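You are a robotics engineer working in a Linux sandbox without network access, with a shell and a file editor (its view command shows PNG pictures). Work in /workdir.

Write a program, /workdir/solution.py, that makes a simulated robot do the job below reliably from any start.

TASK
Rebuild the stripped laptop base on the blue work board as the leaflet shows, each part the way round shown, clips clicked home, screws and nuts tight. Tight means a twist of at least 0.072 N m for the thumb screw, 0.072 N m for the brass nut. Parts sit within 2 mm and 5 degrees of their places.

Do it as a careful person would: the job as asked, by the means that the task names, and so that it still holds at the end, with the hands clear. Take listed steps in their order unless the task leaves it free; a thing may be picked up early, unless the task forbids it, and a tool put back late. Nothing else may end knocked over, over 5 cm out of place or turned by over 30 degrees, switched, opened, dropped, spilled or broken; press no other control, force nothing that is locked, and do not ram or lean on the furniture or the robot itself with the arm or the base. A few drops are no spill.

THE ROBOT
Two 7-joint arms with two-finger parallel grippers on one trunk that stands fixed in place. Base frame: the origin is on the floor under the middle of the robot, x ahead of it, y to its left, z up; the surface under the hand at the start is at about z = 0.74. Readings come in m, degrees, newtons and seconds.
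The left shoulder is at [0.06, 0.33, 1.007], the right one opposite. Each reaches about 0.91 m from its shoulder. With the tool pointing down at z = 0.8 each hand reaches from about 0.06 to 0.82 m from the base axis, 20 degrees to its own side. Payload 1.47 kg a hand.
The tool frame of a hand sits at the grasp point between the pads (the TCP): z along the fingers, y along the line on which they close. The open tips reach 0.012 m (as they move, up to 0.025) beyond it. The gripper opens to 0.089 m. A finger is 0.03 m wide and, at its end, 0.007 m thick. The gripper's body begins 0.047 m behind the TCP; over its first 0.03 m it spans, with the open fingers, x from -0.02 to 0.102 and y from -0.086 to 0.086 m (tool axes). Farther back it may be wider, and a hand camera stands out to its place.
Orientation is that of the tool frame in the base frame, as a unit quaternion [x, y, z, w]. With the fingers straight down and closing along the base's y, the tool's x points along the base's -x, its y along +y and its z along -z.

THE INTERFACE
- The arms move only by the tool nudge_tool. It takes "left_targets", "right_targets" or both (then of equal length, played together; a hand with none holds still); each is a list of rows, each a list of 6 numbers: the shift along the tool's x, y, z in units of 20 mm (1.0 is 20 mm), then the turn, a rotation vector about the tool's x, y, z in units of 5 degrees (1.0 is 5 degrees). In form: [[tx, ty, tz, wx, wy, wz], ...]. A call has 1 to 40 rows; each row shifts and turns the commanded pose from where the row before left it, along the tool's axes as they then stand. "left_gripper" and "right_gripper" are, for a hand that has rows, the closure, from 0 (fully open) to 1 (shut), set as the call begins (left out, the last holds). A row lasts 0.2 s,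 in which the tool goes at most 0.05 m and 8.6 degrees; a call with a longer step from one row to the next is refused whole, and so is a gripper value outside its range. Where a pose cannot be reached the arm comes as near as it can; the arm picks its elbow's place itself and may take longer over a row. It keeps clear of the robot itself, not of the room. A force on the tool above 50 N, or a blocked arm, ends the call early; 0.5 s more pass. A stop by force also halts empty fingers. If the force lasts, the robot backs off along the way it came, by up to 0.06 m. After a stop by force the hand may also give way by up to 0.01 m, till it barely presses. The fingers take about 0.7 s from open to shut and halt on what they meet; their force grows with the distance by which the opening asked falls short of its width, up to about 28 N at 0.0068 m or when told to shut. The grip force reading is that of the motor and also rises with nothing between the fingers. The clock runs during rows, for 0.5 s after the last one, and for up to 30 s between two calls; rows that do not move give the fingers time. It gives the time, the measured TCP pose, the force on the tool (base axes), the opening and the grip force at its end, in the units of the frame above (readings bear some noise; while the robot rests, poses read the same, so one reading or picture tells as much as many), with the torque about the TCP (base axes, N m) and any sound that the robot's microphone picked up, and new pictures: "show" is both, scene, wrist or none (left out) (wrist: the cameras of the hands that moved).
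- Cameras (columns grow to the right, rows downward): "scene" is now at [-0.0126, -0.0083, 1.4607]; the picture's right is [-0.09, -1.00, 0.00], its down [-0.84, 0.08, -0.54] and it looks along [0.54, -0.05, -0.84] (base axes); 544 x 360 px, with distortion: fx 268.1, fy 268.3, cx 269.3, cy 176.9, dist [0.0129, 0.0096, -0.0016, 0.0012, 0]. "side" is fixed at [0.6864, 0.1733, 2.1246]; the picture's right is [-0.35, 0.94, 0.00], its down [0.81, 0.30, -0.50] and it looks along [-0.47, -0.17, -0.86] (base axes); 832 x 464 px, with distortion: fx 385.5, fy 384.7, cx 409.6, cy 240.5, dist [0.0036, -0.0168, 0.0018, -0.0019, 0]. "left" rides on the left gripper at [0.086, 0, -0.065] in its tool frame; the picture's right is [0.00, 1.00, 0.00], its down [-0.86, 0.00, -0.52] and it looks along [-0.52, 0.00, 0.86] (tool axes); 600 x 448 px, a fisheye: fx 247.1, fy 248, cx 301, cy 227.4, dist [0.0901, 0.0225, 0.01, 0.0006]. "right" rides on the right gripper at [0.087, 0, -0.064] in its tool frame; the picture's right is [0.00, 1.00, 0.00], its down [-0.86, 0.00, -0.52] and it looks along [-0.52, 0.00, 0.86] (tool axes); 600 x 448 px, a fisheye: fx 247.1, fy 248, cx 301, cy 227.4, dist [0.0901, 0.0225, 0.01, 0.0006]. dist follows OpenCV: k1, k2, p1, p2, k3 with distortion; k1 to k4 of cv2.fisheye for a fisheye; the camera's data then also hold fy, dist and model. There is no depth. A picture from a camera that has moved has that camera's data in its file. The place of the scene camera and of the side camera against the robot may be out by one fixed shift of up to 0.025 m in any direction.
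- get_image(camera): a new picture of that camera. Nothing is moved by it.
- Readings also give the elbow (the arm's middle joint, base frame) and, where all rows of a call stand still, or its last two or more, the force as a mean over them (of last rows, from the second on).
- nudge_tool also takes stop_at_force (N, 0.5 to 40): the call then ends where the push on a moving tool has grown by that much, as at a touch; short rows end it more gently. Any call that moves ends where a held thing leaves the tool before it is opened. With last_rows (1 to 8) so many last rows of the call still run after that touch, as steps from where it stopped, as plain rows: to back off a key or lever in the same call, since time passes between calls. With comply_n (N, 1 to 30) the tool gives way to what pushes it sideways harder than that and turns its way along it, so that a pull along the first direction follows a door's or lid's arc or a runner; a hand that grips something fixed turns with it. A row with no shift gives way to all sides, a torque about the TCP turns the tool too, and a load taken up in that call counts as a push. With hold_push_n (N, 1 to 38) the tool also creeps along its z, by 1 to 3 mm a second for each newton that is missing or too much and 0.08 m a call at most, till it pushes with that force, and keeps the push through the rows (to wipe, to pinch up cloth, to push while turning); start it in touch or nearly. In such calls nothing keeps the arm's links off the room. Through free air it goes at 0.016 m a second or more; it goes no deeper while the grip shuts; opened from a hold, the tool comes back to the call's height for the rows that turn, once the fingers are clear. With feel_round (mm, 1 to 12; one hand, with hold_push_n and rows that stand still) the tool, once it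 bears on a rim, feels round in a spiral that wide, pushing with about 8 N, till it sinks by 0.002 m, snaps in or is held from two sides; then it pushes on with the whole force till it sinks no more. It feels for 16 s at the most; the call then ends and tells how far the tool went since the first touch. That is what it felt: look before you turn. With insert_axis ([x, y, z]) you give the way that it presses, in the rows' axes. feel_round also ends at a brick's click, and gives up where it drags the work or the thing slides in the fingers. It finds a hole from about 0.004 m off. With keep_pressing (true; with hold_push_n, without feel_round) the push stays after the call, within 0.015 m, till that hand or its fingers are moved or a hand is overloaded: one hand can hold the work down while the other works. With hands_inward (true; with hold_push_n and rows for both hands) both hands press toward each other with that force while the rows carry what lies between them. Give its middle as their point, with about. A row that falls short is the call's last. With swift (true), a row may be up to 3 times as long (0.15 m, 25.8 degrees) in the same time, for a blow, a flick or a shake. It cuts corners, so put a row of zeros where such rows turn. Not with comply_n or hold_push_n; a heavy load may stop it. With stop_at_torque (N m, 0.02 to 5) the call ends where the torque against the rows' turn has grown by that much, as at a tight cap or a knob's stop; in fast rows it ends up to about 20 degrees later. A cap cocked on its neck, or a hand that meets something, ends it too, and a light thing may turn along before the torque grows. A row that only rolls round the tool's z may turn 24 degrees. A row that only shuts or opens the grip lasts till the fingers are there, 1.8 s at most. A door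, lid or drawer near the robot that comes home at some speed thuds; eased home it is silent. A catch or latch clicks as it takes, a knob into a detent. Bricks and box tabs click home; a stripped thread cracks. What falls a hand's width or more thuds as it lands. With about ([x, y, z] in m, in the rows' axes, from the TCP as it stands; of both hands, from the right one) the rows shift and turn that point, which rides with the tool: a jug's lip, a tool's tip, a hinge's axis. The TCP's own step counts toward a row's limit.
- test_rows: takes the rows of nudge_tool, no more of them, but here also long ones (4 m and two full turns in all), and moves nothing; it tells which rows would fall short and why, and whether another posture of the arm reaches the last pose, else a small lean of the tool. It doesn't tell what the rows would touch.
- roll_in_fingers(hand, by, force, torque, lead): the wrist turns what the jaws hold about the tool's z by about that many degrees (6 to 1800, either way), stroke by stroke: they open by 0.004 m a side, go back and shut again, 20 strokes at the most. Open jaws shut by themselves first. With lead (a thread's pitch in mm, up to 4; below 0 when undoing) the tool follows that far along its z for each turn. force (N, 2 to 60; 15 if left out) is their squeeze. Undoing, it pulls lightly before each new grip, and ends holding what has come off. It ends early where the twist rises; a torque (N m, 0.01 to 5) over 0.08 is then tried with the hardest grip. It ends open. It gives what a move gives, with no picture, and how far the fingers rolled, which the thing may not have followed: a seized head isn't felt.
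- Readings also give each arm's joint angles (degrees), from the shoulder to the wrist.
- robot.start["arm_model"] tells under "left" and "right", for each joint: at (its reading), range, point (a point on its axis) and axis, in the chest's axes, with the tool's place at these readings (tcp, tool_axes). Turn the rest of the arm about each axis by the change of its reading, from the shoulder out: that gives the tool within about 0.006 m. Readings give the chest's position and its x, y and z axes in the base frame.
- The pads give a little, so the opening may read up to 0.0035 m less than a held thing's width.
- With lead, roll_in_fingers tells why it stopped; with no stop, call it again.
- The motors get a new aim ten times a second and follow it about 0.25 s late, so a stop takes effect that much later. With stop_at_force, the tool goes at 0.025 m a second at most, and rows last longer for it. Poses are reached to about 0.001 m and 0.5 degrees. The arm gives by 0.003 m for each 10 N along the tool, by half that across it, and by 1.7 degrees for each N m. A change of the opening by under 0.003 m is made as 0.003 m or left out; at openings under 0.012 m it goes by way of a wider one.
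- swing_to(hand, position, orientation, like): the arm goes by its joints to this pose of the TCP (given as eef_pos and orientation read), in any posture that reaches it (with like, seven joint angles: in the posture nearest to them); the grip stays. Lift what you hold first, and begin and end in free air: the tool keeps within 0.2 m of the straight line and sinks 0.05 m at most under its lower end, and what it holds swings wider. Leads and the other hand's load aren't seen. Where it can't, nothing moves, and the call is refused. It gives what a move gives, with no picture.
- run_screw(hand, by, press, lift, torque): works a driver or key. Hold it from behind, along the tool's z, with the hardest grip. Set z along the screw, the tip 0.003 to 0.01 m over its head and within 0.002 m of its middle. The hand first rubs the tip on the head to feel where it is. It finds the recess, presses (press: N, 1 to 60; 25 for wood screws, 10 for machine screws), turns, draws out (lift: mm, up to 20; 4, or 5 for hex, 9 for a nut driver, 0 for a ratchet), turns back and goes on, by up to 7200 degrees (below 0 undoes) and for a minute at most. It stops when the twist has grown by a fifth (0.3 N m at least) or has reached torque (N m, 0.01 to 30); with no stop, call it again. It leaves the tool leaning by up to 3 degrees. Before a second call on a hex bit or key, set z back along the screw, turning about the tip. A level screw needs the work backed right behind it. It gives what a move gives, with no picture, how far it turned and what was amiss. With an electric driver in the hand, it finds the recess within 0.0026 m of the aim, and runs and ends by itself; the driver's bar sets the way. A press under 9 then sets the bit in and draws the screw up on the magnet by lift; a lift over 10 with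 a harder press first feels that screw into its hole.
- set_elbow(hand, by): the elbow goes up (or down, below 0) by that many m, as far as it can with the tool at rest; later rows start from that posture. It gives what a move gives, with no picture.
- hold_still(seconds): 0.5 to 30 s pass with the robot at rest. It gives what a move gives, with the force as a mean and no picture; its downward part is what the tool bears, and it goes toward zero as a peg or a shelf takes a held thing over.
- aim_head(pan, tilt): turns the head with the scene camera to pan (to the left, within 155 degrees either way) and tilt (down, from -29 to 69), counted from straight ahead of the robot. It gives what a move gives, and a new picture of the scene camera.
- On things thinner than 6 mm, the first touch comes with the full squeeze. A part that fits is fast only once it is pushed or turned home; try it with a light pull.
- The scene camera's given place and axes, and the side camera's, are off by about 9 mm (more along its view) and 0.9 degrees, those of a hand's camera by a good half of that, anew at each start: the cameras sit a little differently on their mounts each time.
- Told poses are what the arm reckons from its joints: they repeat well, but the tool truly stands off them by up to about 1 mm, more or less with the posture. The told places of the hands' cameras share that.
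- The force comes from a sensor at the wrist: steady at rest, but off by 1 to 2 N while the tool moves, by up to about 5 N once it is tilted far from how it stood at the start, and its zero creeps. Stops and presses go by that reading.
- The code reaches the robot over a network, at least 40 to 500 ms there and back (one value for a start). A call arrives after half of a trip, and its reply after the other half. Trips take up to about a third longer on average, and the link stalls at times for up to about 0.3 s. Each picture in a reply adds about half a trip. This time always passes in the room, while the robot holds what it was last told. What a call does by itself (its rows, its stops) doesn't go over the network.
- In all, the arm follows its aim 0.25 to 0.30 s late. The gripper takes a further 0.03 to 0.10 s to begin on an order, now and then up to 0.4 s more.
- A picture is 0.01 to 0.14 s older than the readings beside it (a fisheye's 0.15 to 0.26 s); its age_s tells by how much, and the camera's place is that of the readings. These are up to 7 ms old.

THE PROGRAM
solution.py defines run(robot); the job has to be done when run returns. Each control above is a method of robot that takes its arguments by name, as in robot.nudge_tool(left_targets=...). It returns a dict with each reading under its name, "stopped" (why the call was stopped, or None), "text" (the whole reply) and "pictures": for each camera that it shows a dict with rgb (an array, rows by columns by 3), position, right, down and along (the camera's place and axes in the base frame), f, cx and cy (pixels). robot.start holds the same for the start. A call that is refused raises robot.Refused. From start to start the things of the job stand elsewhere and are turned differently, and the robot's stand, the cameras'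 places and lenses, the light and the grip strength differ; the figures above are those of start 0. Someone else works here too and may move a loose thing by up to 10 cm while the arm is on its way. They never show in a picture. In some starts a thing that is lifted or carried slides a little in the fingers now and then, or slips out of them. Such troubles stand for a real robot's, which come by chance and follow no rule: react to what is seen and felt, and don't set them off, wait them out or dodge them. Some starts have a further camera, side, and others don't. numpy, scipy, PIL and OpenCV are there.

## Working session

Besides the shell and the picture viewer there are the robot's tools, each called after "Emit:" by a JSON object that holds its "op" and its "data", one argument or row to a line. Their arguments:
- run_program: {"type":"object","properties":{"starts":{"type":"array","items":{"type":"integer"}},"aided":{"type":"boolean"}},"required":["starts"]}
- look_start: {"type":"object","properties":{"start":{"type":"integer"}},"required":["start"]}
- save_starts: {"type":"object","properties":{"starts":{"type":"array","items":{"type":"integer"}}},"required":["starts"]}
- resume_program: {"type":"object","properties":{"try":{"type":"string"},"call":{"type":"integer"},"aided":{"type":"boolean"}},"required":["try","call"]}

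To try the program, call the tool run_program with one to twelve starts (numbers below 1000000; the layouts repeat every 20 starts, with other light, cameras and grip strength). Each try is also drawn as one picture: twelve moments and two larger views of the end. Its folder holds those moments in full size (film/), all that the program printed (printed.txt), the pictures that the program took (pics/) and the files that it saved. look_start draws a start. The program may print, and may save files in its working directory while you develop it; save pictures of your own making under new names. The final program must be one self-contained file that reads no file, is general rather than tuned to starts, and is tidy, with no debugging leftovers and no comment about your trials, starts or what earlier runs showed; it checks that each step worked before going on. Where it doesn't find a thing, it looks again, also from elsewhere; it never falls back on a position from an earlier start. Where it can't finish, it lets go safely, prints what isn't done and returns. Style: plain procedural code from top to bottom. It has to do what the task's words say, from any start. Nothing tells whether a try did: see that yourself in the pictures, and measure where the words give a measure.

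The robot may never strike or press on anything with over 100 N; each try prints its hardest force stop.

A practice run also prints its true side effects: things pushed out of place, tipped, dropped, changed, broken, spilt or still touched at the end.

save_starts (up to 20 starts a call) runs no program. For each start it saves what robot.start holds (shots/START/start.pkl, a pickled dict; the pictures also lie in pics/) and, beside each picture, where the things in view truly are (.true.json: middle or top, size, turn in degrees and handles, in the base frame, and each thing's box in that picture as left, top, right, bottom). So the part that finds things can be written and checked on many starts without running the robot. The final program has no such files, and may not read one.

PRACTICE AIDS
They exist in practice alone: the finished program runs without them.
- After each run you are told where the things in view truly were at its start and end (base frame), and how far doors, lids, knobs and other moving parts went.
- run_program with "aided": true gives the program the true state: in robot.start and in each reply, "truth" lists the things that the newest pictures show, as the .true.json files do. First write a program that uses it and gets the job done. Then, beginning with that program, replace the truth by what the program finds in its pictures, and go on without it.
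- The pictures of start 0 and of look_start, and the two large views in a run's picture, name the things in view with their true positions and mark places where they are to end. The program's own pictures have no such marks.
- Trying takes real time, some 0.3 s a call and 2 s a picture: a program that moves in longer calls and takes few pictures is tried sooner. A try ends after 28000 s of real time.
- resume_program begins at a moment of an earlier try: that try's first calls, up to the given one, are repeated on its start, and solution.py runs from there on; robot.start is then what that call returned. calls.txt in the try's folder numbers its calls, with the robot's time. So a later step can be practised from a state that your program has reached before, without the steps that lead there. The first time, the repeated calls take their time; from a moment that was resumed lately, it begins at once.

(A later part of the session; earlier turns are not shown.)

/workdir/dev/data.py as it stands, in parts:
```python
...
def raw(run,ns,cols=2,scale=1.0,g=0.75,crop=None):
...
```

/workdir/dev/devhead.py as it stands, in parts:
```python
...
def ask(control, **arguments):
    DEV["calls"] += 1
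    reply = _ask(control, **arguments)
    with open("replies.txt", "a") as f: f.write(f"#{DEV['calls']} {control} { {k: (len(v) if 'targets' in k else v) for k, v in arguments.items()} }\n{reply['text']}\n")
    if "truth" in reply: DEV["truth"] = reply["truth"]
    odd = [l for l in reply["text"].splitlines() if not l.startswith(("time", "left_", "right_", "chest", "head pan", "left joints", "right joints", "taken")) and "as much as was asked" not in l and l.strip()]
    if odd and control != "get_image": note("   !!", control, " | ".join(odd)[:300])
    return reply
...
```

```bash
cd /workdir/runs; cut -c1-230 011_start0/log.txt | grep -v -e examined -e "STATE" | head -150
```

```text
   2 p000    8.0 STEP 0 fan
   4 p001   10.9 plan right put [[ 0.    0.   27.08] r[  0. 180.   0.]] 65 2.22 0.86
   6 p002   14.3 plan right put [[ 0.    0.   27.08] r[  0. 180.   0.]] 65 1.49 0.65
   8 p002   18.4 down 0.12 [-0.17 -0.07 -0.12] 64.80 [0. 0. 0.]
   9 p002   19.9 shut [[-0.04 -0.13  0.32] r[0.  0.  0.2]] 55.90 [0.  0.2 0.2] 27.5
  10 p003   19.9 in hand [ 0.2   0.03 -0.08] [ 0.09 -0.29 -0.14] 0.58
  15 p005   29.2 in hand [ 0.23  0.01 -0.18] [ 0.04 -0.21 -0.11] 0.71
  15 p005   29.2 slip [ 0.03 -0.02 -0.1 ] [-0.04  0.08  0.03] 55.90
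  15 p005   29.2 host base [-0.06 -0.48 -0.06] [-0.01 -0.05 -0.07] 0.73
  16 p005   30.5 hover [[ 0.41  0.11 12.45] r[-0.1  0.1 -0. ]]
  17 p005   32.9 touch [[0.83 0.2  4.15] r[-0.1  0.1 -0.2]] [-0.8 -0.1  0.4] [-0.06  0.01 -0.03]
  19 p006   50.2    !! nudge_tool the right tool went since the first touch: [-0.0004, 0.0001, -0.0039]
  19 p006   50.2 felt [[ 0.12  0.54 -0.05] r[-0.2  0.5 -0.7]] [-8.  -6.7 11.3]
  20 p006   51.4 eased [[0.57 0.8  0.75] r[-0.   0.7 -0.8]] [ 0.4 -3.1 -1.3]
  21 p006   54.2 pushed [[ 1.88  0.93 -3.15] r[-0.2  0.7 -1. ]] [-10.9  -7.1  23.5] 55.90
  23 p007   56.6 opened [[ 1.47  0.37 -3.15] r[-0.5  0.7 -1. ]] [ 0.1 -2.1 -1.3]
  27 p009   60.3 host base [0.26 0.35 0.18] [ 0.06 -0.04 -0.02] 0.63
  27 p009   60.3 CHECK fan [[-0.11  0.05  0.14] r[-0.9  0.1 -0.3]] 0.71 TRUE [  63. -103.    6.] yaw -90.0 tilt 0
  29 p009   65.0 press 4 [0.39 0.21 0.29] [ 0.  -0.1  0.5]
  31 p009   69.2 press 30 [2.99 1.11 0.49] [-2.1 -0.6  4.3]
  33 p009   73.9    !! nudge_tool heard: snap
  33 p009   73.9 press 40 [ 4.29  2.71 -1.41] [-0.5  0.1  2.5]
  38 p011   78.2 host base [ 0.19  0.31 -0.31] [ 0.07 -0.01  0.07] 0.73
  38 p011   78.2 CHECK fan [[-0.14 -0.08 -0.92] r[-1.  -0.2 -0.8]] 0.74 TRUE [  63. -103.    5.] yaw -91.0 tilt 0
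  38 p011   78.2 STEP 1 speaker
  41 p012   84.6 plan left put [[ 0.    0.   33.99] r[ 127.3 -127.3   -0. ]] 25 2.31 0.92
  43 p013   86.9 plan left put [[ 0.    0.   33.99] r[ 127.3 -127.3   -0. ]] 25 2.32 0.84
  45 p013   90.3 down 0.13 [ 0.5   0.46 -0.13] 24.80 [ 0.  -0.3  1.2]
  46 p013   91.3 shut [[-0.38 -0.17  0.43] r[ 0.1  0.1 -0.1]] 15.90 [ 0.5 -0.2  0.6] 19.6
  47 p014   91.3 in hand [-0.1   0.06 -0.79] [-0.18  0.78  0.03] 0.82
  52 p016   97.1 in hand [ 0.2   0.12 -1.38] [-0.26  0.21  0.19] 0.89
  52 p016   97.1 slip [ 0.29  0.06 -0.6 ] [-0.08 -0.56  0.16] 15.90
  52 p016   97.1 host base [0.74 0.08 0.16] [-0.1   0.02 -0.43] 0.66
  53 p016   98.4 hover [[-0.11 -0.47 10.52] r[ 0.2 -0.1 -0. ]]
  54 p016  101.2 touch [[-0.18 -0.48 -1.28] r[ 0.2 -0.1 -0. ]] [-0.4  0.1  0.6] [-0.01 -0.04 -0.01]
  55 p016  104.3 pushed [[ 0.32 -0.18 -3.18] r[ 0.2 -0.1 -0. ]] [-0.9 -0.5  1. ] 15.90
  57 p017  105.4 opened [[-0.98 -0.19 -3.49] r[ 0.2  0.  -0. ]] [-0.4 -0.3  0.3]
  61 p019  109.2 host base [-0.2   0.34 -0.5 ] [-0.02 -0.09 -0.05] 0.69
  61 p019  109.2 CHECK speaker [[ 0.31  0.38 -0.14] r[-0.2  0.3 -0.1]] 0.82 TRUE [-89. 101.   6.] yaw -90.0 tilt 0
  63 p019  115.9 press 4 [-0.1  -0.2   0.02] [ 0.2 -0.5  0.2]
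  65 p019  119.5 press 30 [ 0.6  -0.6   0.22] [-0.2  1.   2.5]
  67 p019  124.2 press 40 [ 2.1  -3.2   0.32] [-0.5  0.2  4.1]
  72 p021  128.9 host base [-0.21 -0.21  0.19] [ 0.03 -0.06  0.02] 0.65
  72 p021  128.9 CHECK speaker [[ 0.68 -0.17 -0.25] r[ 0.  -0.7 -0. ]] 0.68 TRUE [-89. 100.   6.] yaw -90.0 tilt 0
  72 p021  128.9 STEP 2 speaker
  74 p022  132.8 plan left put [[ 0.    0.   30.99] r[127.3 127.3   0. ]] 25 1.08 0.90
  76 p023  134.9 plan left put [[ 0.    0.   30.99] r[127.3 127.3   0. ]] 25 0.97 0.84
  78 p023  138.2 down 0.40 [-0.17 -0.16 -0.4 ] 24.30 [ 0.1 -0.2  0.4]
  79 p023  139.2 shut [[0.17 0.06 0.2 ] r[ 0.2 -0.  -0.3]] 15.90 [ 0.2 -0.1  0.4] 22.1
  80 p024  139.2 in hand [ 0.2   0.08 -0.86] [0.09 1.18 0.13] 0.82
  85 p026  147.5 in hand [ 0.39  0.09 -1.11] [0.13 1.12 0.13] 0.89
  85 p026  147.5 slip [ 0.2   0.02 -0.25] [ 0.05 -0.06 -0.  ] 15.90
  85 p026  147.5 host base [0.7  0.22 0.37] [-0.06 -0.01 -0.01] 0.65
  86 p026  148.7 hover [[ 0.14 -0.    9.88] r[-0.2 -0.  -0. ]]
  87 p026  151.4 touch [[-0.05  0.4   0.08] r[-0.2 -0.  -0. ]] [-0.3  0.3  1.3] [0.   0.01 0.  ]
  88 p026  154.2 pushed [[-0.65  1.3  -0.82] r[-0.2 -0.  -0.2]] [-6.1 11.5 27.4] 15.90
  90 p027  156.2 opened [[-0.65  0.7   0.08] r[-0.2 -0.  -0. ]] [0.2 0.  0.8]
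  94 p029  159.9 host base [-0.15 -0.47  0.09] [0.01 0.03 0.05] 0.65
  94 p029  159.9 CHECK speaker [[ 0.39 -0.12 -0.24] r[-0.5  0.5  0.2]] 0.72 TRUE [ -89. -100.    6.] yaw -90.0 tilt 0
  96 p029  166.9 press 4 [-0.09 -0.55 -0.12] [-0.2  0.4  0.8]
  98 p029  171.7 press 30 [ 0.21 -5.55 -0.22] [ 0.6 -0.5  2.1]
 100 p029  176.3 press 40 [ 1.31 -9.45 -1.02] [-5.1  6.3 29.8]
 105 p031  181.2 host base [ 0.41 -0.12 -0.23] [ 0.05 -0.08 -0.02] 0.68
 105 p031  181.2 CHECK speaker [[-0.09 -0.22 -0.13] r[-0.1 -0.4 -0.4]] 0.68 TRUE [ -90. -101.    6.] yaw -90.0 tilt 0
 105 p031  181.2 STEP 3 drive
 107 p032  184.5 plan left put [[ 0.    0.   26.94] r[  0. 180.   0.]] 63 0.80 0.80
 109 p033  187.0 plan left put [[ 0.    0.   24.94] r[  0. 180.   0.]] 63 0.17 0.75
 111 p033  190.6 down -0.38 [ 0.67 -0.34  0.38] 62.90 [-0.3 -0.4  0.4]
 112 p033  192.3 shut [[-0.67  0.24 -0.18] r[-0.   0.1 -0.1]] 54.00 [ 0.1 -0.3  0.4] 27.4
 113 p034  192.3 in hand [ 0.15 -0.02  0.1 ] [-0.36 -0.83 -0.04] 0.66
 118 p036  198.2 in hand [ 0.34  0.02 -0.09] [-0.76 -0.73 -0.1 ] 0.67
 118 p036  198.2 slip [ 0.18  0.05 -0.19] [-0.41  0.1  -0.06] 54.00
 118 p036  198.2 host base [-0.52  0.15 -0.38] [-0.1   0.04 -0.03] 0.66
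 119 p036  199.5 hover [[ 0.52 -0.46  6.78] r[ 0.  -0.  -0.1]]
 120 p036  201.2 touch [[ 0.91 -0.15  1.08] r[ 0. -0.  0.]] [ 0.8 -0.2  0.3] [ 0.04 -0.04  0.06]
 121 p036  204.0 pushed [[ 2.7  -0.34 -2.72] r[ 0.3 -0.7  0.2]] [-5.6  8.1 25.2] 54.00
 123 p037  206.0 opened [[ 2.2  -0.25 -2.41] r[ 0.3 -0.7  0.2]] [-0.2 -0.2  0.1]
 127 p039  209.8 host base [-0.3  -0.32  0.02] [0.02 0.08 0.11] 0.66
 127 p039  209.8 CHECK drive [[ 0.46 -0.1   0.66] r[ 1.  -2.4  0.1]] 0.60 TRUE [-22.  79.   7.] yaw -90.0 tilt 0
 129 p039  214.5 press 4 [-0.   -0.03  2.68] [ 0.3 -0.3  0.3]
 131 p039  218.8    !! nudge_tool heard: snap
 131 p039  218.8 press 30 [ 1.9  -2.53  1.38] [-2.3  1.6  4.3]
 136 p041  223.5 host base [0.07 0.21 0.02] [-0.02 -0.06 -0.  ] 0.68
 136 p041  223.5 CHECK drive [[ 0.73  0.14 -0.51] r[ 1.7 -0.9  0.1]] 0.57 TRUE [-22.  80.   6.] yaw -90.0 tilt 0
 136 p041  223.5 STEP 4 switch card
 138 p042  227.4 plan left put [[ 0.    0.   28.66] r[127.3 127.3   0. ]] 23 2.40 0.66
 140 p043  229.5 plan left put [[ 0.    0.   28.66] r[ 127.3 -127.3   -0. ]] 23 0.28 0.59
 142 p043  232.5 down -1.32 [ 0.61 -0.08  1.32] 23.50 [ 0.1 -0.1  0.2]
 143 p043  233.4 shut [[-0.51  0.18 -0.12] r[-0.1 -0.1 -0.1]] 14.00 [0.  0.  0.3] 17.7
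 144 p044  233.4 in hand [ 0.14 -0.03 -0.21] [ 0.03 -0.   -0.13] 0.60
 149 p046  239.8 in hand [-0.12 -0.02  0.04] [ 0.01  0.36 -0.1 ] 0.66
 149 p046  239.8 slip [-0.26  0.    0.25] [-0.02  0.36  0.03] 14.00
 149 p046  239.8 host base [-0.01 -0.09  0.01] [ 0.04  0.04 -0.  ] 0.68
 150 p046  241.0 hover [[0.19 0.03 8.7 ] r[-0.2 -0.1 -0.1]]
 151 p046  243.2 touch [[ 0.59 -0.28  0.  ] r[-0.2 -0.1 -0.1]] [-0.2 -0.2  0.3] [ 0.04 -0.02  0.  ]
 152 p046  245.9 pushed [[ 0.67 -1.   -1.7 ] r[-0.  -0.2 -0.1]] [-9.7  7.5 26.9] 14.00
 154 p047  247.6 opened [[ 0.59 -1.18 -1.7 ] r[-0.2 -0.1 -0. ]] [-0.2  0.1  0.5]
 158 p049  251.6 host base [ 1.05 -0.17  0.01] [-0.06 -0.02  0.09] 0.54
 158 p049  251.6 CHECK switch card [[-0.41 -0.44  0.39] r[ 0.4  1.3 -0. ]] 0.47 TRUE [36. 84.  9.] yaw -90.0 tilt 0
 158 p049  251.6 STEP 5 port card
 161 p050  259.4 plan right put [[ 0.    4.   28.26] r[  0. 180.   0.]] 23 0.14 0.72
 163 p051  261.6 plan right put [[ 0.    4.   28.26] r[  0. 180.   0.]] 23 0.09 0.73
 165 p051  264.8 down 0.23 [ 0.18 -0.68 -0.23] 23.20 [ 0.2  0.2 -0.1]
 166 p051  265.8 shut [[-0.08  0.68  0.43] r[-0.1  0.1 -0. ]] 14.00 [ 0.2  0.1 -0.1] 20.4
 167 p052  265.8 in hand [ 0.03 -0.11  0.01] [-0.09 -0.   -0.35] 0.62
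 172 p054  271.2 in hand [ 0.21 -0.05 -0.17] [ 0.03  0.19 -0.31] 0.64
 172 p054  271.2 slip [ 0.18  0.05 -0.18] [0.12 0.2  0.04] 14.00
 172 p054  271.2 host base [-0.27 -0.13 -0.45] [-0.01 -0.    0.29] 0.65
 173 p054  272.5 hover [[ 0.14 -0.07  8.86] r[ 0. -0.  0.]]
 174 p054  274.7 touch [[0.03 0.34 0.16] r[ 0.  -0.  -0.1]] [0.3 0.7 0.3] [ 0.    0.03 -0.03]
 175 p054  277.5 pushed [[ 0.85  1.18 -0.14] r[-0.1 -0.2 -0.1]] [-8.3 -9.3 28.2] 14.00
 177 p055  279.4 opened [[ 0.84  1.08 -0.34] r[-0.1 -0.2 -0.1]] [ 0.2  0.3 -0.1]
 181 p057  283.1 host base [-0.27  0.31  0.14] [0.02 0.03 0.02] 0.59
 181 p057  283.1 CHECK port card [[-0.02 -0.36  0.19] r[-0.1 -0.1 -0.5]] 0.59 TRUE [-24. 133.   9.] yaw -90.0 tilt 0
 181 p057  283.1 STEP 6 jack
 184 p058  289.5 plan left put [[-6.    0.   31.49] r[180.  -0.   0.]] 25 1.09 0.73
 186 p059  292.3 plan left put [[-6.    0.   31.49] r[180.  -0.   0.]] 25 0.97 0.64
 188 p059  297.1 down -0.29 [0.15 0.14 0.29] 24.80 [ 0.3 -0.4  0.3]
 189 p059  298.1 shut [[-0.27 -0.07 -0.19] r[-0.1 -0.1 -0.1]] 16.50 [ 0.3 -0.4  0.4] 20.3
 190 p060  298.1 in hand [-0.4  -0.   -0.87] [-0.14 -0.17  0.08] 0.18
 195 p062  304.8 in hand [-0.34 -0.08  0.12] [-0.01  1.29  0.03] 0.30
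 195 p062  304.8 slip [ 0.06 -0.07  1.  ] [ 0.13  1.45 -0.06] 15.90
 195 p062  304.8 host base [ 0.18 -0.26  0.31] [ 0.01  0.03 -0.43] 0.67
 196 p062  305.9 hover [[-0.1  -0.13  6.08] r[-0.2 -0.  -0.1]]
 197 p062  307.6 touch [[0.   0.17 2.38] r[-0.2 -0.  -0.1]] [-0.1 -0.2  0.2] [0.06 0.   0.01]
 198 p062  310.4    !! nudge_tool heard: snap
 198 p062  310.4 pushed [[ 0.16 -0.23 -1.78] r[ 0.1 -0.5 -0.1]] [-11.2   8.   25.9] 15.90
 200 p063  312.4 opened [[-0.24 -0.03 -1.68] r[ 0.1 -0.5 -0.1]] [-0.1 -0.2  0.1]
 204 p065  316.1 host base [-0.19 -0.24 -0.18] [-0.03  0.09  0.  ] 0.63
 204 p065  316.1 CHECK jack [[1.45 0.33 0.64] r[ 2.2 -4.1 -0.1]] 0.58 TRUE [ 37. 138.   6.] yaw -90.0 tilt 0
 204 p065  316.1 STEP 18 battery
 206 p066  320.2 plan left put [[ 0.   0.  32.4] r[127.3 127.3   0. ]] 57 0.98 0.85
 208 p067  322.3 plan left put [[ 0.   0.  32.4] r[127.3 127.3   0. ]] 57 0.90 0.85
 210 p067  325.6 down 0.30 [-0.    0.12 -0.3 ] 56.70 [-0.1  0.3  0.5]
 211 p067  327.1 shut [[-0.09  0.28  0.29] r[-0.2  0.  -0. ]] 48.10 [-0.7  0.8  0.4] 27.6
 212 p068  327.1 in hand [ 0.25  0.08 -0.15] [-0.28 -0.25 -0.01] 0.73
 217 p070  334.0 in hand [ 0.27  0.   -0.14] [ 0.06 -0.14 -0.  ] 0.75
 217 p070  334.0 slip [ 0.02 -0.08  0.01] [0.34 0.11 0.01] 48.10
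 217 p070  334.0 host base [ 0.03 -0.43  0.1 ] [-0.03  0.01 -0.17] 0.60
 218 p070  335.3 hover [[ 0.03 -0.46  8.79] r[0.1 0.  0.2]]
 219 p070  336.8 touch [[ 0.34 -0.25  5.09] r[0.1 0.  0.2]] [-0.2  0.  -2.5] [ 0.05 -0.04  0.01]
 221 p071  351.3    !! nudge_tool the left tool went since the first touch: [-0.001, 0.0008, 0.0] | stopped in row 3 (left hand): it sank and bears again, or is held from two sides; the commanded pose is now the measured one
 221 p071  351.3 felt [[-0.8   0.69  1.09] r[0.2 0.1 0.3]] [-0.3 -0.3 -1.4]
 222 p071  352.8 eased [[-0.76  0.54  1.19] r[0.2 0.  0.3]] [ 0.1 -0.2 -2.1]
 223 p071  356.0    !! nudge_tool heard: snap
 223 p071  356.0 pushed [[-0.4   0.1  -0.11] r[0.2 0.1 0.3]] [-0.5  0.5  0.1] 48.10
 225 p072  357.4 opened [[-0.49 -0.1  -1.21] r[0.2 0.1 0.3]] [0.  0.1 0.7]
 229 p074  360.9 host base [-0.25  0.22 -0.02] [-0.04  0.09  0.1 ] 0.56
 229 p074  360.9 CHECK battery [[1.02 0.15 1.21] r[-0.  -3.2  0.2]] 0.62 
```

```bash
cd /workdir/runs; cut -c1-200 011_start1/log.txt | grep -v -e examined -e "STATE" -e "in hand" -e " plan " | head -64
```

```text
   2 p000    4.7 STEP 0 fan
   8 p002   16.8 down -0.34 [ 0.07 -0.02  0.34] 64.80 [ 0.  -0.3  0.1]
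   9 p002   18.5 shut [[-0.07  0.12  0.06] r[-0.2 -0.   0.1]] 56.00 [0.2 0.1 0.2] 27.2
  15 p005   26.5 slip [-0.34  0.08  0.31] [ 0.69 -0.16  0.07] 56.00
  15 p005   26.5 host base [0.06 0.67 0.05] [ 0.27 -0.13  0.13] 0.75
  16 p005   28.4 hover [[-0.35 -0.13 11.91] r[-0.1  0.1 -0.2]]
  17 p005   30.9 touch [[-0.21  0.24  3.41] r[-0.1  0.1 -0.2]] [-0.1 -0.7  0.3] [ 0.02 -0.02  0.02]
  19 p006   33.7    !! nudge_tool the right tool went since the first touch: [-0.0001, -0.0002, -0.0007] | heard: snap | stopped in row 3 (right hand): it sank and bears again, or is held from two sid
  19 p006   33.7 felt [[ 0.16 -0.24 -0.79] r[-0.4 -0.1 -0.2]] [ 0.1 -0.1  0.4]
  20 p006   35.2 eased [[ 0.16 -0.24 -0.79] r[-0.4 -0.1 -0.2]] [-0.1 -0.2  0.3]
  21 p006   38.3 pushed [[ 1.78 -0.17 -5.59] r[-0.6 -0.3 -0.3]] [-7.3 -7.2 25.1] 56.00
  23 p007   41.2 opened [[ 1.28 -0.22 -5.79] r[-0.8 -0.3 -0.3]] [-0.1 -0.3 -1.9]
  27 p009   45.8 host base [-2.14  2.55  1.04] [0.14 0.03 0.05] 0.17
  27 p009   45.8 CHECK fan [[ 1.1   2.76 -3.39] r[ 1.2  2.9 -1.1]] 0.15 TRUE [  -9. -107.   46.] yaw -90.0 tilt 11
  27 p009   45.8 STEP 1 speaker
  28 p009   49.1    !! nudge_tool heard: pop
  38 p014   61.5 found speaker [[464.02 297.5  747.22] r[ -0.7   0.2 -74.8]] 5.40
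  44 p016   72.7 down 0.48 [-0.29 -0.35 -0.48] 24.80 [ 0.  -0.4  0.2]
  45 p016   74.0 shut [[0.29 0.35 0.28] r[-0.   0.  -0.1]] 16.00 [-0.2 -0.6  0. ] 20.2
  51 p019   82.1 slip [-0.09 -0.08  0.08] [ 0.3  -0.13  0.14] 16.00
  51 p019   82.1 host base [ 1.58 -0.68 -0.19] [-0.02 -0.   -0.07] 0.05
  52 p019   83.9 hover [[-0.16 -0.13 11.03] r[-0.  -0.1  0.3]]
  53 p019   87.2 touch [[ 0.14 -0.34 -4.37] r[ 0.1 -0.1  0.3]] [-0.1 -0.2  0.5] [ 0.02 -0.02 -0.01]
  54 p019   90.0 pushed [[ 0.44 -0.64 -6.27] r[ 0.1 -0.1  0.3]] [ 0.1 -0.4 -0.4] 16.00
  56 p020   91.7 opened [[ 0.65  0.05 -6.37] r[ 0.1 -0.1  0.3]] [-0.5 -0.4  0. ]
  60 p022   96.0 host base [ 1.11 -0.41 -0.02] [-0.   -0.01 -0.15] 0.06
  60 p022   96.0 CHECK speaker [[ 0.53 -0.76 -3.78] r[-0.5 -0.1  0.5]] 0.87 TRUE [-91.  99.   3.] yaw -89.0 tilt 0
  62 p022  104.1 press 4 [ 0.42 -0.24 -3.41] [ 0.1 -0.4  0.6]
  64 p022  108.2 press 30 [ 0.32 -0.14 -3.61] [-0.5  0.4  2.7]
  66 p022  112.8 press 40 [ 0.92 -1.64 -3.31] [-2.1  0.1  5.4]
  71 p024  118.4 host base [ 1.27 -0.12 -0.19] [ 0.01 -0.01 -0.23] 0.08
  71 p024  118.4 CHECK speaker [[ 0.72 -0.68 -3.5 ] r[-0.3 -0.2  0.3]] 0.83 TRUE [-91.  99.   3.] yaw -89.0 tilt 0
  71 p024  118.4 STEP 2 speaker
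  77 p026  133.0 down 0.02 [ 0.16 -0.47 -0.02] 24.80 [ 0.  -0.6 -0.2]
  78 p026  134.2 shut [[-0.25  0.46  0.22] r[-0.  -0.  -0.2]] 16.00 [ 0.  -0.4 -0.1] 19.5
  84 p029  143.6 slip [ 0.34  0.05 -0.48] [-0.51  0.25  0.13] 16.00
  84 p029  143.6 host base [-0.08  1.9   0.01] [ 0.    0.   -0.09] 0.07
  85 p029  145.6 hover [[-1.65  1.43 20.13] r[0.3 0.1 0.3]]
  86 p029  147.0 touch [[-1.09  1.49 20.13] r[0.1 0.1 0.3]] [0.  0.4 2. ] [ 0.   -0.03  0.  ]
  88 p030  165.2    !! nudge_tool the left tool went since the first touch: [-0.0016, -0.0034, 0.0003]
  88 p030  165.2 felt [[ 0.93  3.49 19.03] r[-0.1  0.3  0.6]] [2.7 0.5 8.2]
  89 p030  166.6 eased [[ 3.39  2.87 19.62] r[-0.1 -0.2 -0.4]] [ 0.6 -0.2  1.5]
  90 p030  169.6 pushed [[ 2.61  5.46 17.53] r[ 0.2 -0.  -0.5]] [-0.1  7.7 27.5] 16.40
  92 p031  172.2 opened [[ 2.47  6.01 17.63] r[ 0.3  0.1 -0.5]] [ 0.1 -0.6  0.4]
  96 p033  176.6 host base [ 2.76 -0.45 -0.04] [0.   0.   0.17] 0.07
  96 p033  176.6 CHECK speaker [[-3.42 -0.66 -4.53] r[-0.9 -0.8 -0.4]] 0.22 TRUE [ -96. -102.   29.] yaw 90.0 tilt 12
  96 p033  176.6 STEP 3 drive
 104 p035  193.4 down 0.01 [ 0.3   0.47 -0.01] 62.80 [-0.4 -0.1 -0.1]
 105 p035  195.1 shut [[-0.1  -0.57 -0.09] r[0.  0.1 0.1]] 54.00 [-0.3 -0.4 -0.2] 27.6
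 111 p038  202.4 slip [ 0.06 -0.06 -0.04] [0.24 0.01 0.15] 54.00
 111 p038  202.4 host base [ 1.45 -1.29  0.03] [-0.01  0.01  0.18] 0.07
 112 p038  204.3 hover [[-0.73  0.16  6.88] r[-0.1  0.1 -0. ]]
 113 p038  206.7 touch [[-0.04  0.42 -5.02] r[-0.1 -0.  -0. ]] [ 0.1 -0.6 -0.7] [0.1  0.01 0.  ]
 114 p038  209.6 pushed [[ 0.96 -0.24 -6.02] r[-0.2 -0.  -0. ]] [-1.5  1.2  2.6] 54.00
 116 p039  211.3 opened [[-0.34 -0.38 -6.22] r[-0.1 -0.  -0. ]] [-0.1 -0.1 -0.1]
 120 p041  215.9 host base [ 1.59 -0.92 -0.22] [-0.01 -0.01 -0.07] 0.08
 120 p041  215.9 CHECK drive [[ 1.04 -0.52 -5.16] r[-0.1 -1.4  0.2]] 0.65 TRUE [-23.  80.   1.] yaw -90.0 tilt 0
 122 p041  222.4 press 4 [ 0.41 -0.52 -3.81] [-0.4  0.5  0.9]
 124 p041  226.9 press 30 [ 0.61 -3.42 -3.61] [-2.4  0.2  6. ]
 126 p041  232.0 press 40 [ 2.41 -4.32 -4.01] [-3.4  2.  11.2]
 131 p043  238.2 host base [ 1.7  -0.73 -0.16] [ 0.01 -0.01  0.04] 0.06
 131 p043  238.2 CHECK drive [[ 0.92  0.95 -5.18] r[-0.5 -0.9 -0.2]] 0.65 TRUE [-23.  81.   1.] yaw -90.0 tilt 0
 131 p043  238.2 STEP 4 switch card
 137 p045  249.2 down -0.23 [0.22 0.83 0.23] 22.40 [ 0.3 -0.8 -0.1]
```

View /workdir/runs/011_start1/film.png

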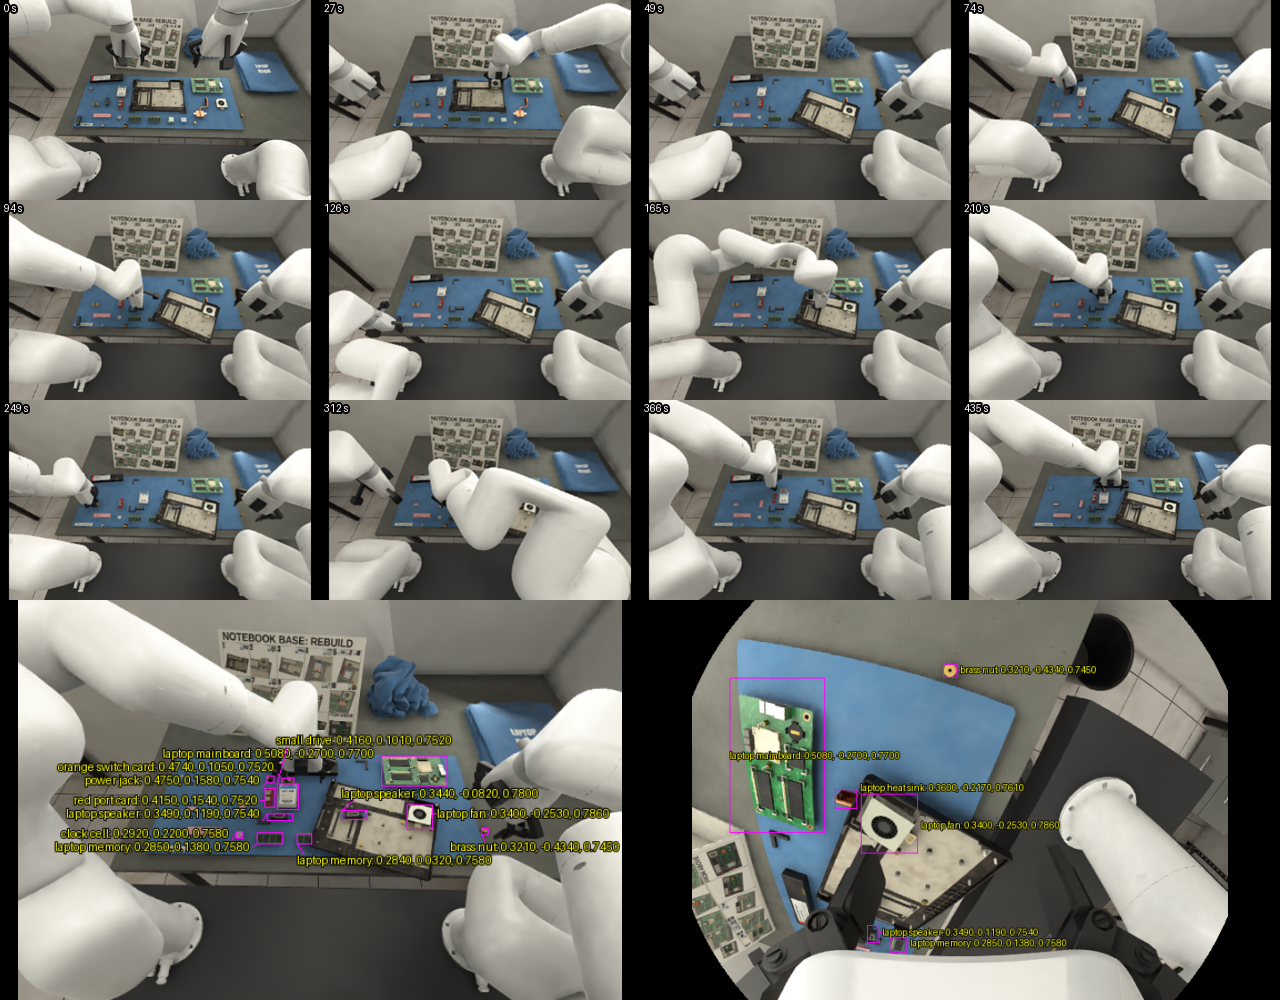

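```bash
cd /workdir/runs; awk '/^#(21|23|24|25|26) /{p=1} /^#(22|27) /{p=0} p' 011_start1/replies.txt | grep -v -e "^left" -e chest -e "head pan" | cut -c1-200; cd ../dev; python -c "
from data import *
raw('011_start1',[6,7,8,9],2,1.0)"
```

```text
#21 nudge_tool {'right_targets': 11, 'stop_at_force': 32}
time: 38.3
right_eef_pos: [0.5096, -0.0829, 0.773]
right_orientation: [1.0, 0.001, 0.001, 0.004]
right_force: [-7.3, -7.2, 25.1]
right_moment: [-0.18, 0.19, -0.03]
right_finger_gap: 0.056
right_grasp_force: 27.5
right_joint angles: [-10.4, 33.1, 41.2, 116.7, -33.1, 42.3, 51.5]
right_elbow: [0.256, -0.3309, 1.2309]
right joints allow a turn about the tool's z of: [190.0, -240.0]
#23 nudge_tool {'right_targets': 1, 'right_gripper': 0.3186936936936937}
time: 41.2
right_eef_pos: [0.5091, -0.0829, 0.7728]
right_orientation: [1.0, 0.001, 0.001, 0.005]
right_force: [-0.1, -0.3, -1.9]
right_mean force: [-0.05, -0.72, -0.47]
right_moment: [-0.04, -0.02, -0.01]
right_finger_gap: 0.06
right_grasp_force: 0.0
right_joint angles: [-10.1, 32.9, 41.0, 116.8, -33.0, 42.3, 51.7]
right_elbow: [0.255, -0.33, 1.2319]
right joints allow a turn about the tool's z of: [180.0, -240.0]
#24 nudge_tool {'right_targets': 5}
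time: 43.1
right_eef_pos: [0.5083, -0.0831, 0.784]
right_orientation: [1.0, 0.001, -0.002, 0.001]
right_force: [0.5, 0.1, -2.5]
right_mean force: [1.0, -0.33, -2.17]
right_moment: [0.01, -0.02, 0.01]
right_finger_gap: 0.06
right_grasp_force: 0.1
right_joint angles: [-11.5, 31.5, 42.4, 117.1, -31.0, 43.2, 50.1]
right_elbow: [0.249, -0.332, 1.2369]
right joints allow a turn about the tool's z of: [180.0, -240.0]
#25 get_image {'camera': 'right'}
taken
#26 nudge_tool {'right_targets': 7, 'right_gripper': 0.0}
time: 45.8
right_eef_pos: [0.4367, -0.0837, 0.8045]
right_orientation: [1.0, 0.001, 0.004, 0.005]
right_force: [-0.2, -0.2, -3.2]
right_mean force: [0.01, -0.1, -3.68]
right_moment: [-0.35, -0.15, 0.02]
right_finger_gap: 0.0888
right_grasp_force: 0.1
right_joint angles: [-16.9, 18.5, 50.2, 131.5, -24.0, 39.0, 50.8]
right_elbow: [0.191, -0.3283, 1.2739]
right joints allow a turn about the tool's z of: [140.0, -250.0]
```

View /tmp/a.png

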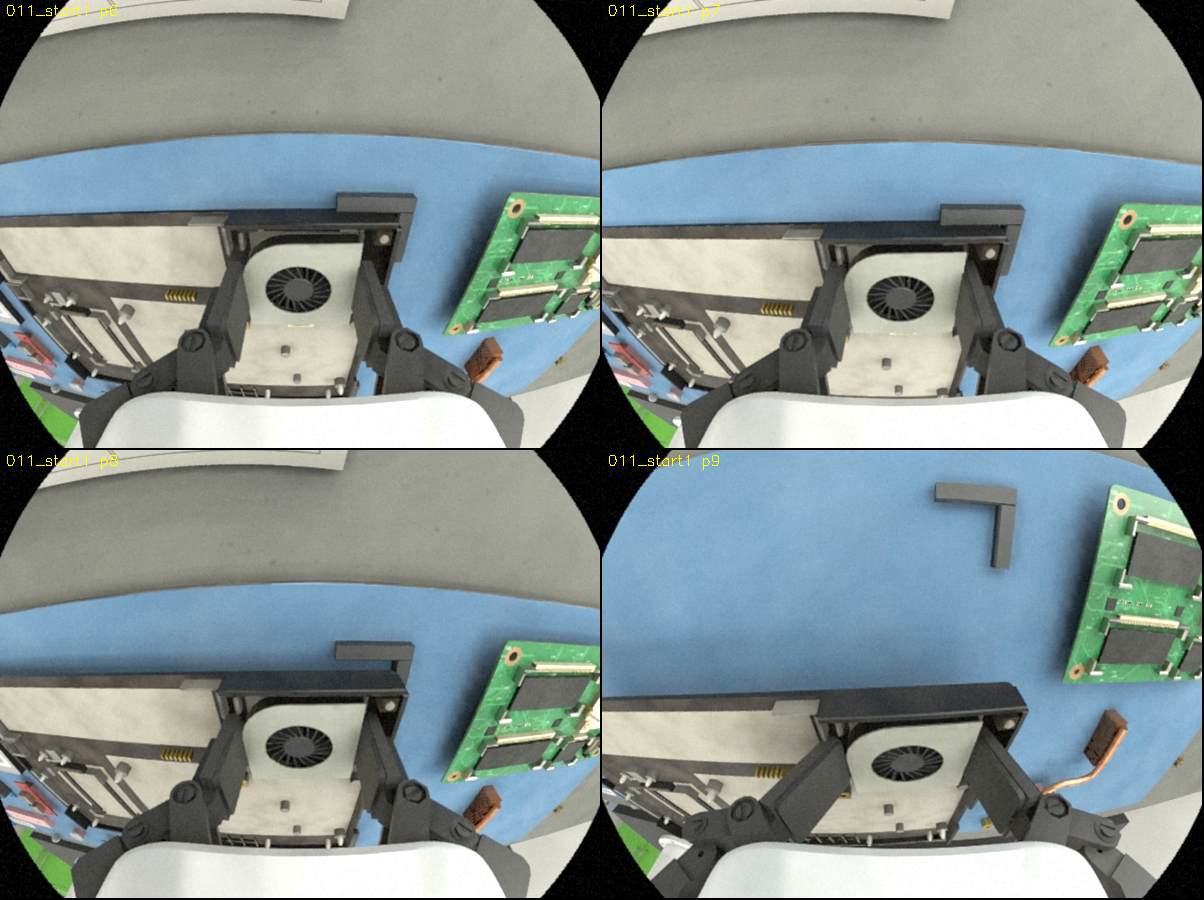

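```bash
cd /workdir/runs; cat > ../dev/rep.py <<'E'
"""python rep.py run first last [hand] : compact replies"""
import sys,re
run,a,b=sys.argv[1],int(sys.argv[2]),int(sys.argv[3])
for blk in ('\n'+open(f'/workdir/runs/{run}/replies.txt').read()).split('\n#')[1:]:
    L=blk.splitlines(); n=int(L[0].split()[0])
    if not a<=n<=b or 'get_image' in L[0]: continue
    head=re.sub(r"(\d\.\d\d)\d+",r"\1",L[0]).replace("'","").replace('nudge_tool ','').replace('_targets','')
    d=dict(l.split(': ',1) for l in L[1:] if ': ' in l)
    h=sys.argv[4] if len(sys.argv)>4 else 'left' if 'left' in L[0] else 'right'
    odd=[l for l in L[1:] if not l.startswith(('time','left_','right_','chest','head pan','left joints','right joints')) and l.strip()]
    p=[round(1000*x,1) for x in eval(d[h+'_eef_pos'])] if h+'_eef_pos' in d else None
    print(head[:90],'t',d.get('time'),p,'F',d.get(h+'_force'),'M',d.get(h+'_moment'),'gap',d.get(h+'_finger_gap'),*([d.get(h+'_joint angles')] if len(sys.argv)>5 else []),' | '.join(odd)[:260])
E
python ../dev/rep.py 011_start0 17 36; python ../dev/rep.py 011_start0 87 102;  python ../dev/rep.py 011_start1 17 28
```

```text
17 {right: 12, stop_at_force: 4} t 32.9 [559.2, -183.9, 783.5] F [-0.8, -0.1, 0.4] M [-0.06, 0.01, -0.03] gap 0.0559 stopped in row 9 (right hand): the force on the tool changed by as much as was asked; the commanded pose now lies on the row's line, as far along as the tool got
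19 {right: 3, hold_push_n: 10, feel_round: 2.5} t 50.2 [558.7, -183.5, 779.3] F [-8.0, -6.7, 11.3] M [-0.15, 0.01, 0.21] gap 0.0559 the right tool went since the first touch: [-0.0004, 0.0001, -0.0039]
20 {right: 3, hold_push_n: 1} t 51.4 [559.2, -183.3, 780.1] F [0.4, -3.1, -1.3] M [-0.12, 0.0, 0.08] gap 0.0559 
21 {right: 11, stop_at_force: 32} t 54.2 [560.5, -183.1, 776.2] F [-10.9, -7.1, 23.5] M [-0.23, 0.31, 0.03] gap 0.0559 
23 {right: 1, right_gripper: 0.31} t 56.6 [560.1, -183.5, 776.2] F [0.1, -2.1, -1.3] M [-0.08, 0.0, 0.01] gap 0.0605 
24 {right: 6} t 58.4 [559.7, -179.5, 788.0] F [0.1, 0.0, 0.0] M [-0.01, 0.02, 0.0] gap 0.0608 
26 {right: 6, right_gripper: 0.0} t 60.3 [600.0, -185.1, 805.5] F [0.1, 0.1, -0.1] M [-0.02, 0.01, 0.0] gap 0.0888 
28 {right: 6, right_gripper: 0.57} t 62.4 [558.6, -184.0, 799.4] F [0.0, 0.0, 0.0] M [0.0, 0.02, 0.0] gap 0.0381 
29 {right: 15, stop_at_force: 4} t 65.0 [559.0, -183.6, 786.9] F [0.0, -0.1, 0.5] M [-0.01, 0.01, 0.0] gap 0.0381 stopped in row 10 (right hand): the force on the tool changed by as much as was asked; the commanded pose now lies on the row's line, as far along as the tool got
30 {right: 2} t 66.0 [558.9, -183.6, 788.8] F [0.0, 0.0, 0.0] M [0.0, 0.0, 0.0] gap 0.0381 
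31 {right: 15, stop_at_force: 30} t 69.2 [561.6, -182.7, 787.1] F [-2.1, -0.6, 4.3] M [-0.02, 0.07, -0.02] gap 0.0343 stopped in row 13 (right hand): the force on the tool changed by as much as was asked; the commanded pose now lies on the row's line, as far along as the tool got
32 {right: 1} t 70.0 [561.5, -182.7, 787.2] F [-0.3, 0.0, 0.6] M [-0.01, 0.0, 0.0] gap 0.0343 
33 {right: 15, stop_at_force: 40} t 73.9 [562.9, -181.1, 785.2] F [-0.5, 0.1, 2.5] M [-0.19, 0.0, 0.01] gap 0.0429 heard: snap | stopped in row 15 (right hand): the force on the tool changed by as much as was asked; the commanded pose now lies on the row's line, as far along as the tool got
34 {right: 2} t 74.9 [561.7, -183.2, 786.1] F [0.0, 0.1, -0.1] M [-0.02, 0.0, 0.0] gap 0.0381 
35 {right: 5} t 76.5 [561.6, -182.8, 810.3] F [0.1, 0.0, -0.3] M [0.0, 0.02, 0.0] gap 0.0381 
87 {left: 11, stop_at_force: 4} t 151.4 [400.2, -180.2, 782.4] F [-0.3, 0.3, 1.3] M [0.0, 0.01, 0.0] gap 0.0159 stopped in row 11 (left hand): the force on the tool changed by as much as was asked; the commanded pose now lies on the row's line, as far along as the tool got
88 {left: 11, stop_at_force: 32} t 154.2 [400.8, -181.1, 781.5] F [-6.1, 11.5, 27.4] M [0.23, 0.27, -0.07] gap 0.0159 
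90 {left: 1, left_gripper: 0.76} t 156.2 [400.8, -180.5, 782.4] F [0.2, 0.0, 0.8] M [0.04, -0.02, 0.0] gap 0.02 
91 {left: 5} t 157.8 [400.2, -179.8, 789.5] F [0.3, -0.5, 0.1] M [0.08, 0.06, 0.0] gap 0.02 
93 {left: 7, left_gripper: 0.0} t 159.9 [400.1, -109.3, 806.7] F [-0.5, -0.3, 0.0] M [0.04, -0.06, 0.0] gap 0.0888 
95 {left: 16, left_gripper: 0.66} t 164.1 [399.8, -180.2, 801.7] F [0.0, -0.2, 0.1] M [0.04, 0.01, 0.0] gap 0.0297 
96 {left: 15, stop_at_force: 4} t 166.9 [399.9, -180.9, 789.2] F [-0.2, 0.4, 0.8] M [0.01, -0.01, 0.0] gap 0.0297 stopped in row 11 (left hand): the force on the tool changed by as much as was asked; the commanded pose now lies on the row's line, as far along as the tool got
97 {left: 2} t 167.9 [400.0, -180.3, 791.3] F [-0.4, -0.2, 0.3] M [0.04, -0.05, 0.0] gap 0.0297 
98 {left: 15, stop_at_force: 30} t 171.7 [400.2, -185.9, 789.1] F [0.6, -0.5, 2.1] M [0.1, 0.0, -0.01] gap 0.0305 stopped in row 15 (left hand): the force on the tool changed by as much as was asked; the commanded pose now lies on the row's line, as far along as the tool got
99 {left: 2} t 172.7 [400.9, -185.2, 789.9] F [-0.2, -0.5, 0.3] M [0.08, -0.02, 0.0] gap 0.0305 
100 {left: 15, stop_at_force: 40} t 176.3 [401.3, -189.8, 788.3] F [-5.1, 6.3, 29.8] M [0.77, 0.24, 0.05] gap 0.0321 
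101 {left: 2} t 177.3 [401.3, -189.7, 788.2] F [-4.8, 5.9, 27.7] M [0.72, 0.23, 0.06] gap 0.0321 
102 {left: 6} t 179.1 [400.6, -186.0, 794.0] F [0.1, -0.1, -0.1] M [0.03, 0.02, 0.01] gap 0.0305 
17 {right: 12, stop_at_force: 4} t 30.9 [507.8, -82.8, 782.0] F [-0.1, -0.7, 0.3] M [0.02, -0.02, 0.02] gap 0.056 stopped in row 9 (right hand): the force on the tool changed by as much as was asked; the commanded pose now lies on the row's line, as far along as the tool got
19 {right: 3, hold_push_n: 10, feel_round: 2.5} t 33.7 [508.1, -83.1, 777.8] F [0.1, -0.1, 0.4] M [0.05, -0.01, 0.01] gap 0.056 the right tool went since the first touch: [-0.0001, -0.0002, -0.0007] | heard: snap | stopped in row 3 (right hand): it sank and bears again, or is held from two sides; the commanded pose is now the measured one
20 {right: 3, hold_push_n: 1} t 35.2 [508.1, -83.1, 777.8] F [-0.1, -0.2, 0.3] M [0.03, -0.01, 0.0] gap 0.056 
21 {right: 11, stop_at_force: 32} t 38.3 [509.6, -82.9, 773.0] F [-7.3, -7.2, 25.1] M [-0.18, 0.19, -0.03] gap 0.056 
23 {right: 1, right_gripper: 0.31} t 41.2 [509.1, -82.9, 772.8] F [-0.1, -0.3, -1.9] M [-0.04, -0.02, -0.01] gap 0.06 
24 {right: 5} t 43.1 [508.3, -83.1, 784.0] F [0.5, 0.1, -2.5] M [0.01, -0.02, 0.01] gap 0.06 
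26 {right: 7, right_gripper: 0.0} t 45.8 [436.7, -83.7, 804.5] F [-0.2, -0.2, -3.2] M [-0.35, -0.15, 0.02] gap 0.0888 
28 {right: 9} t 49.1 [264.1, -351.5, 917.5] F [-0.2, -0.1, -0.3] M [0.0, -0.02, 0.0] gap 0.0888 heard: pop
```

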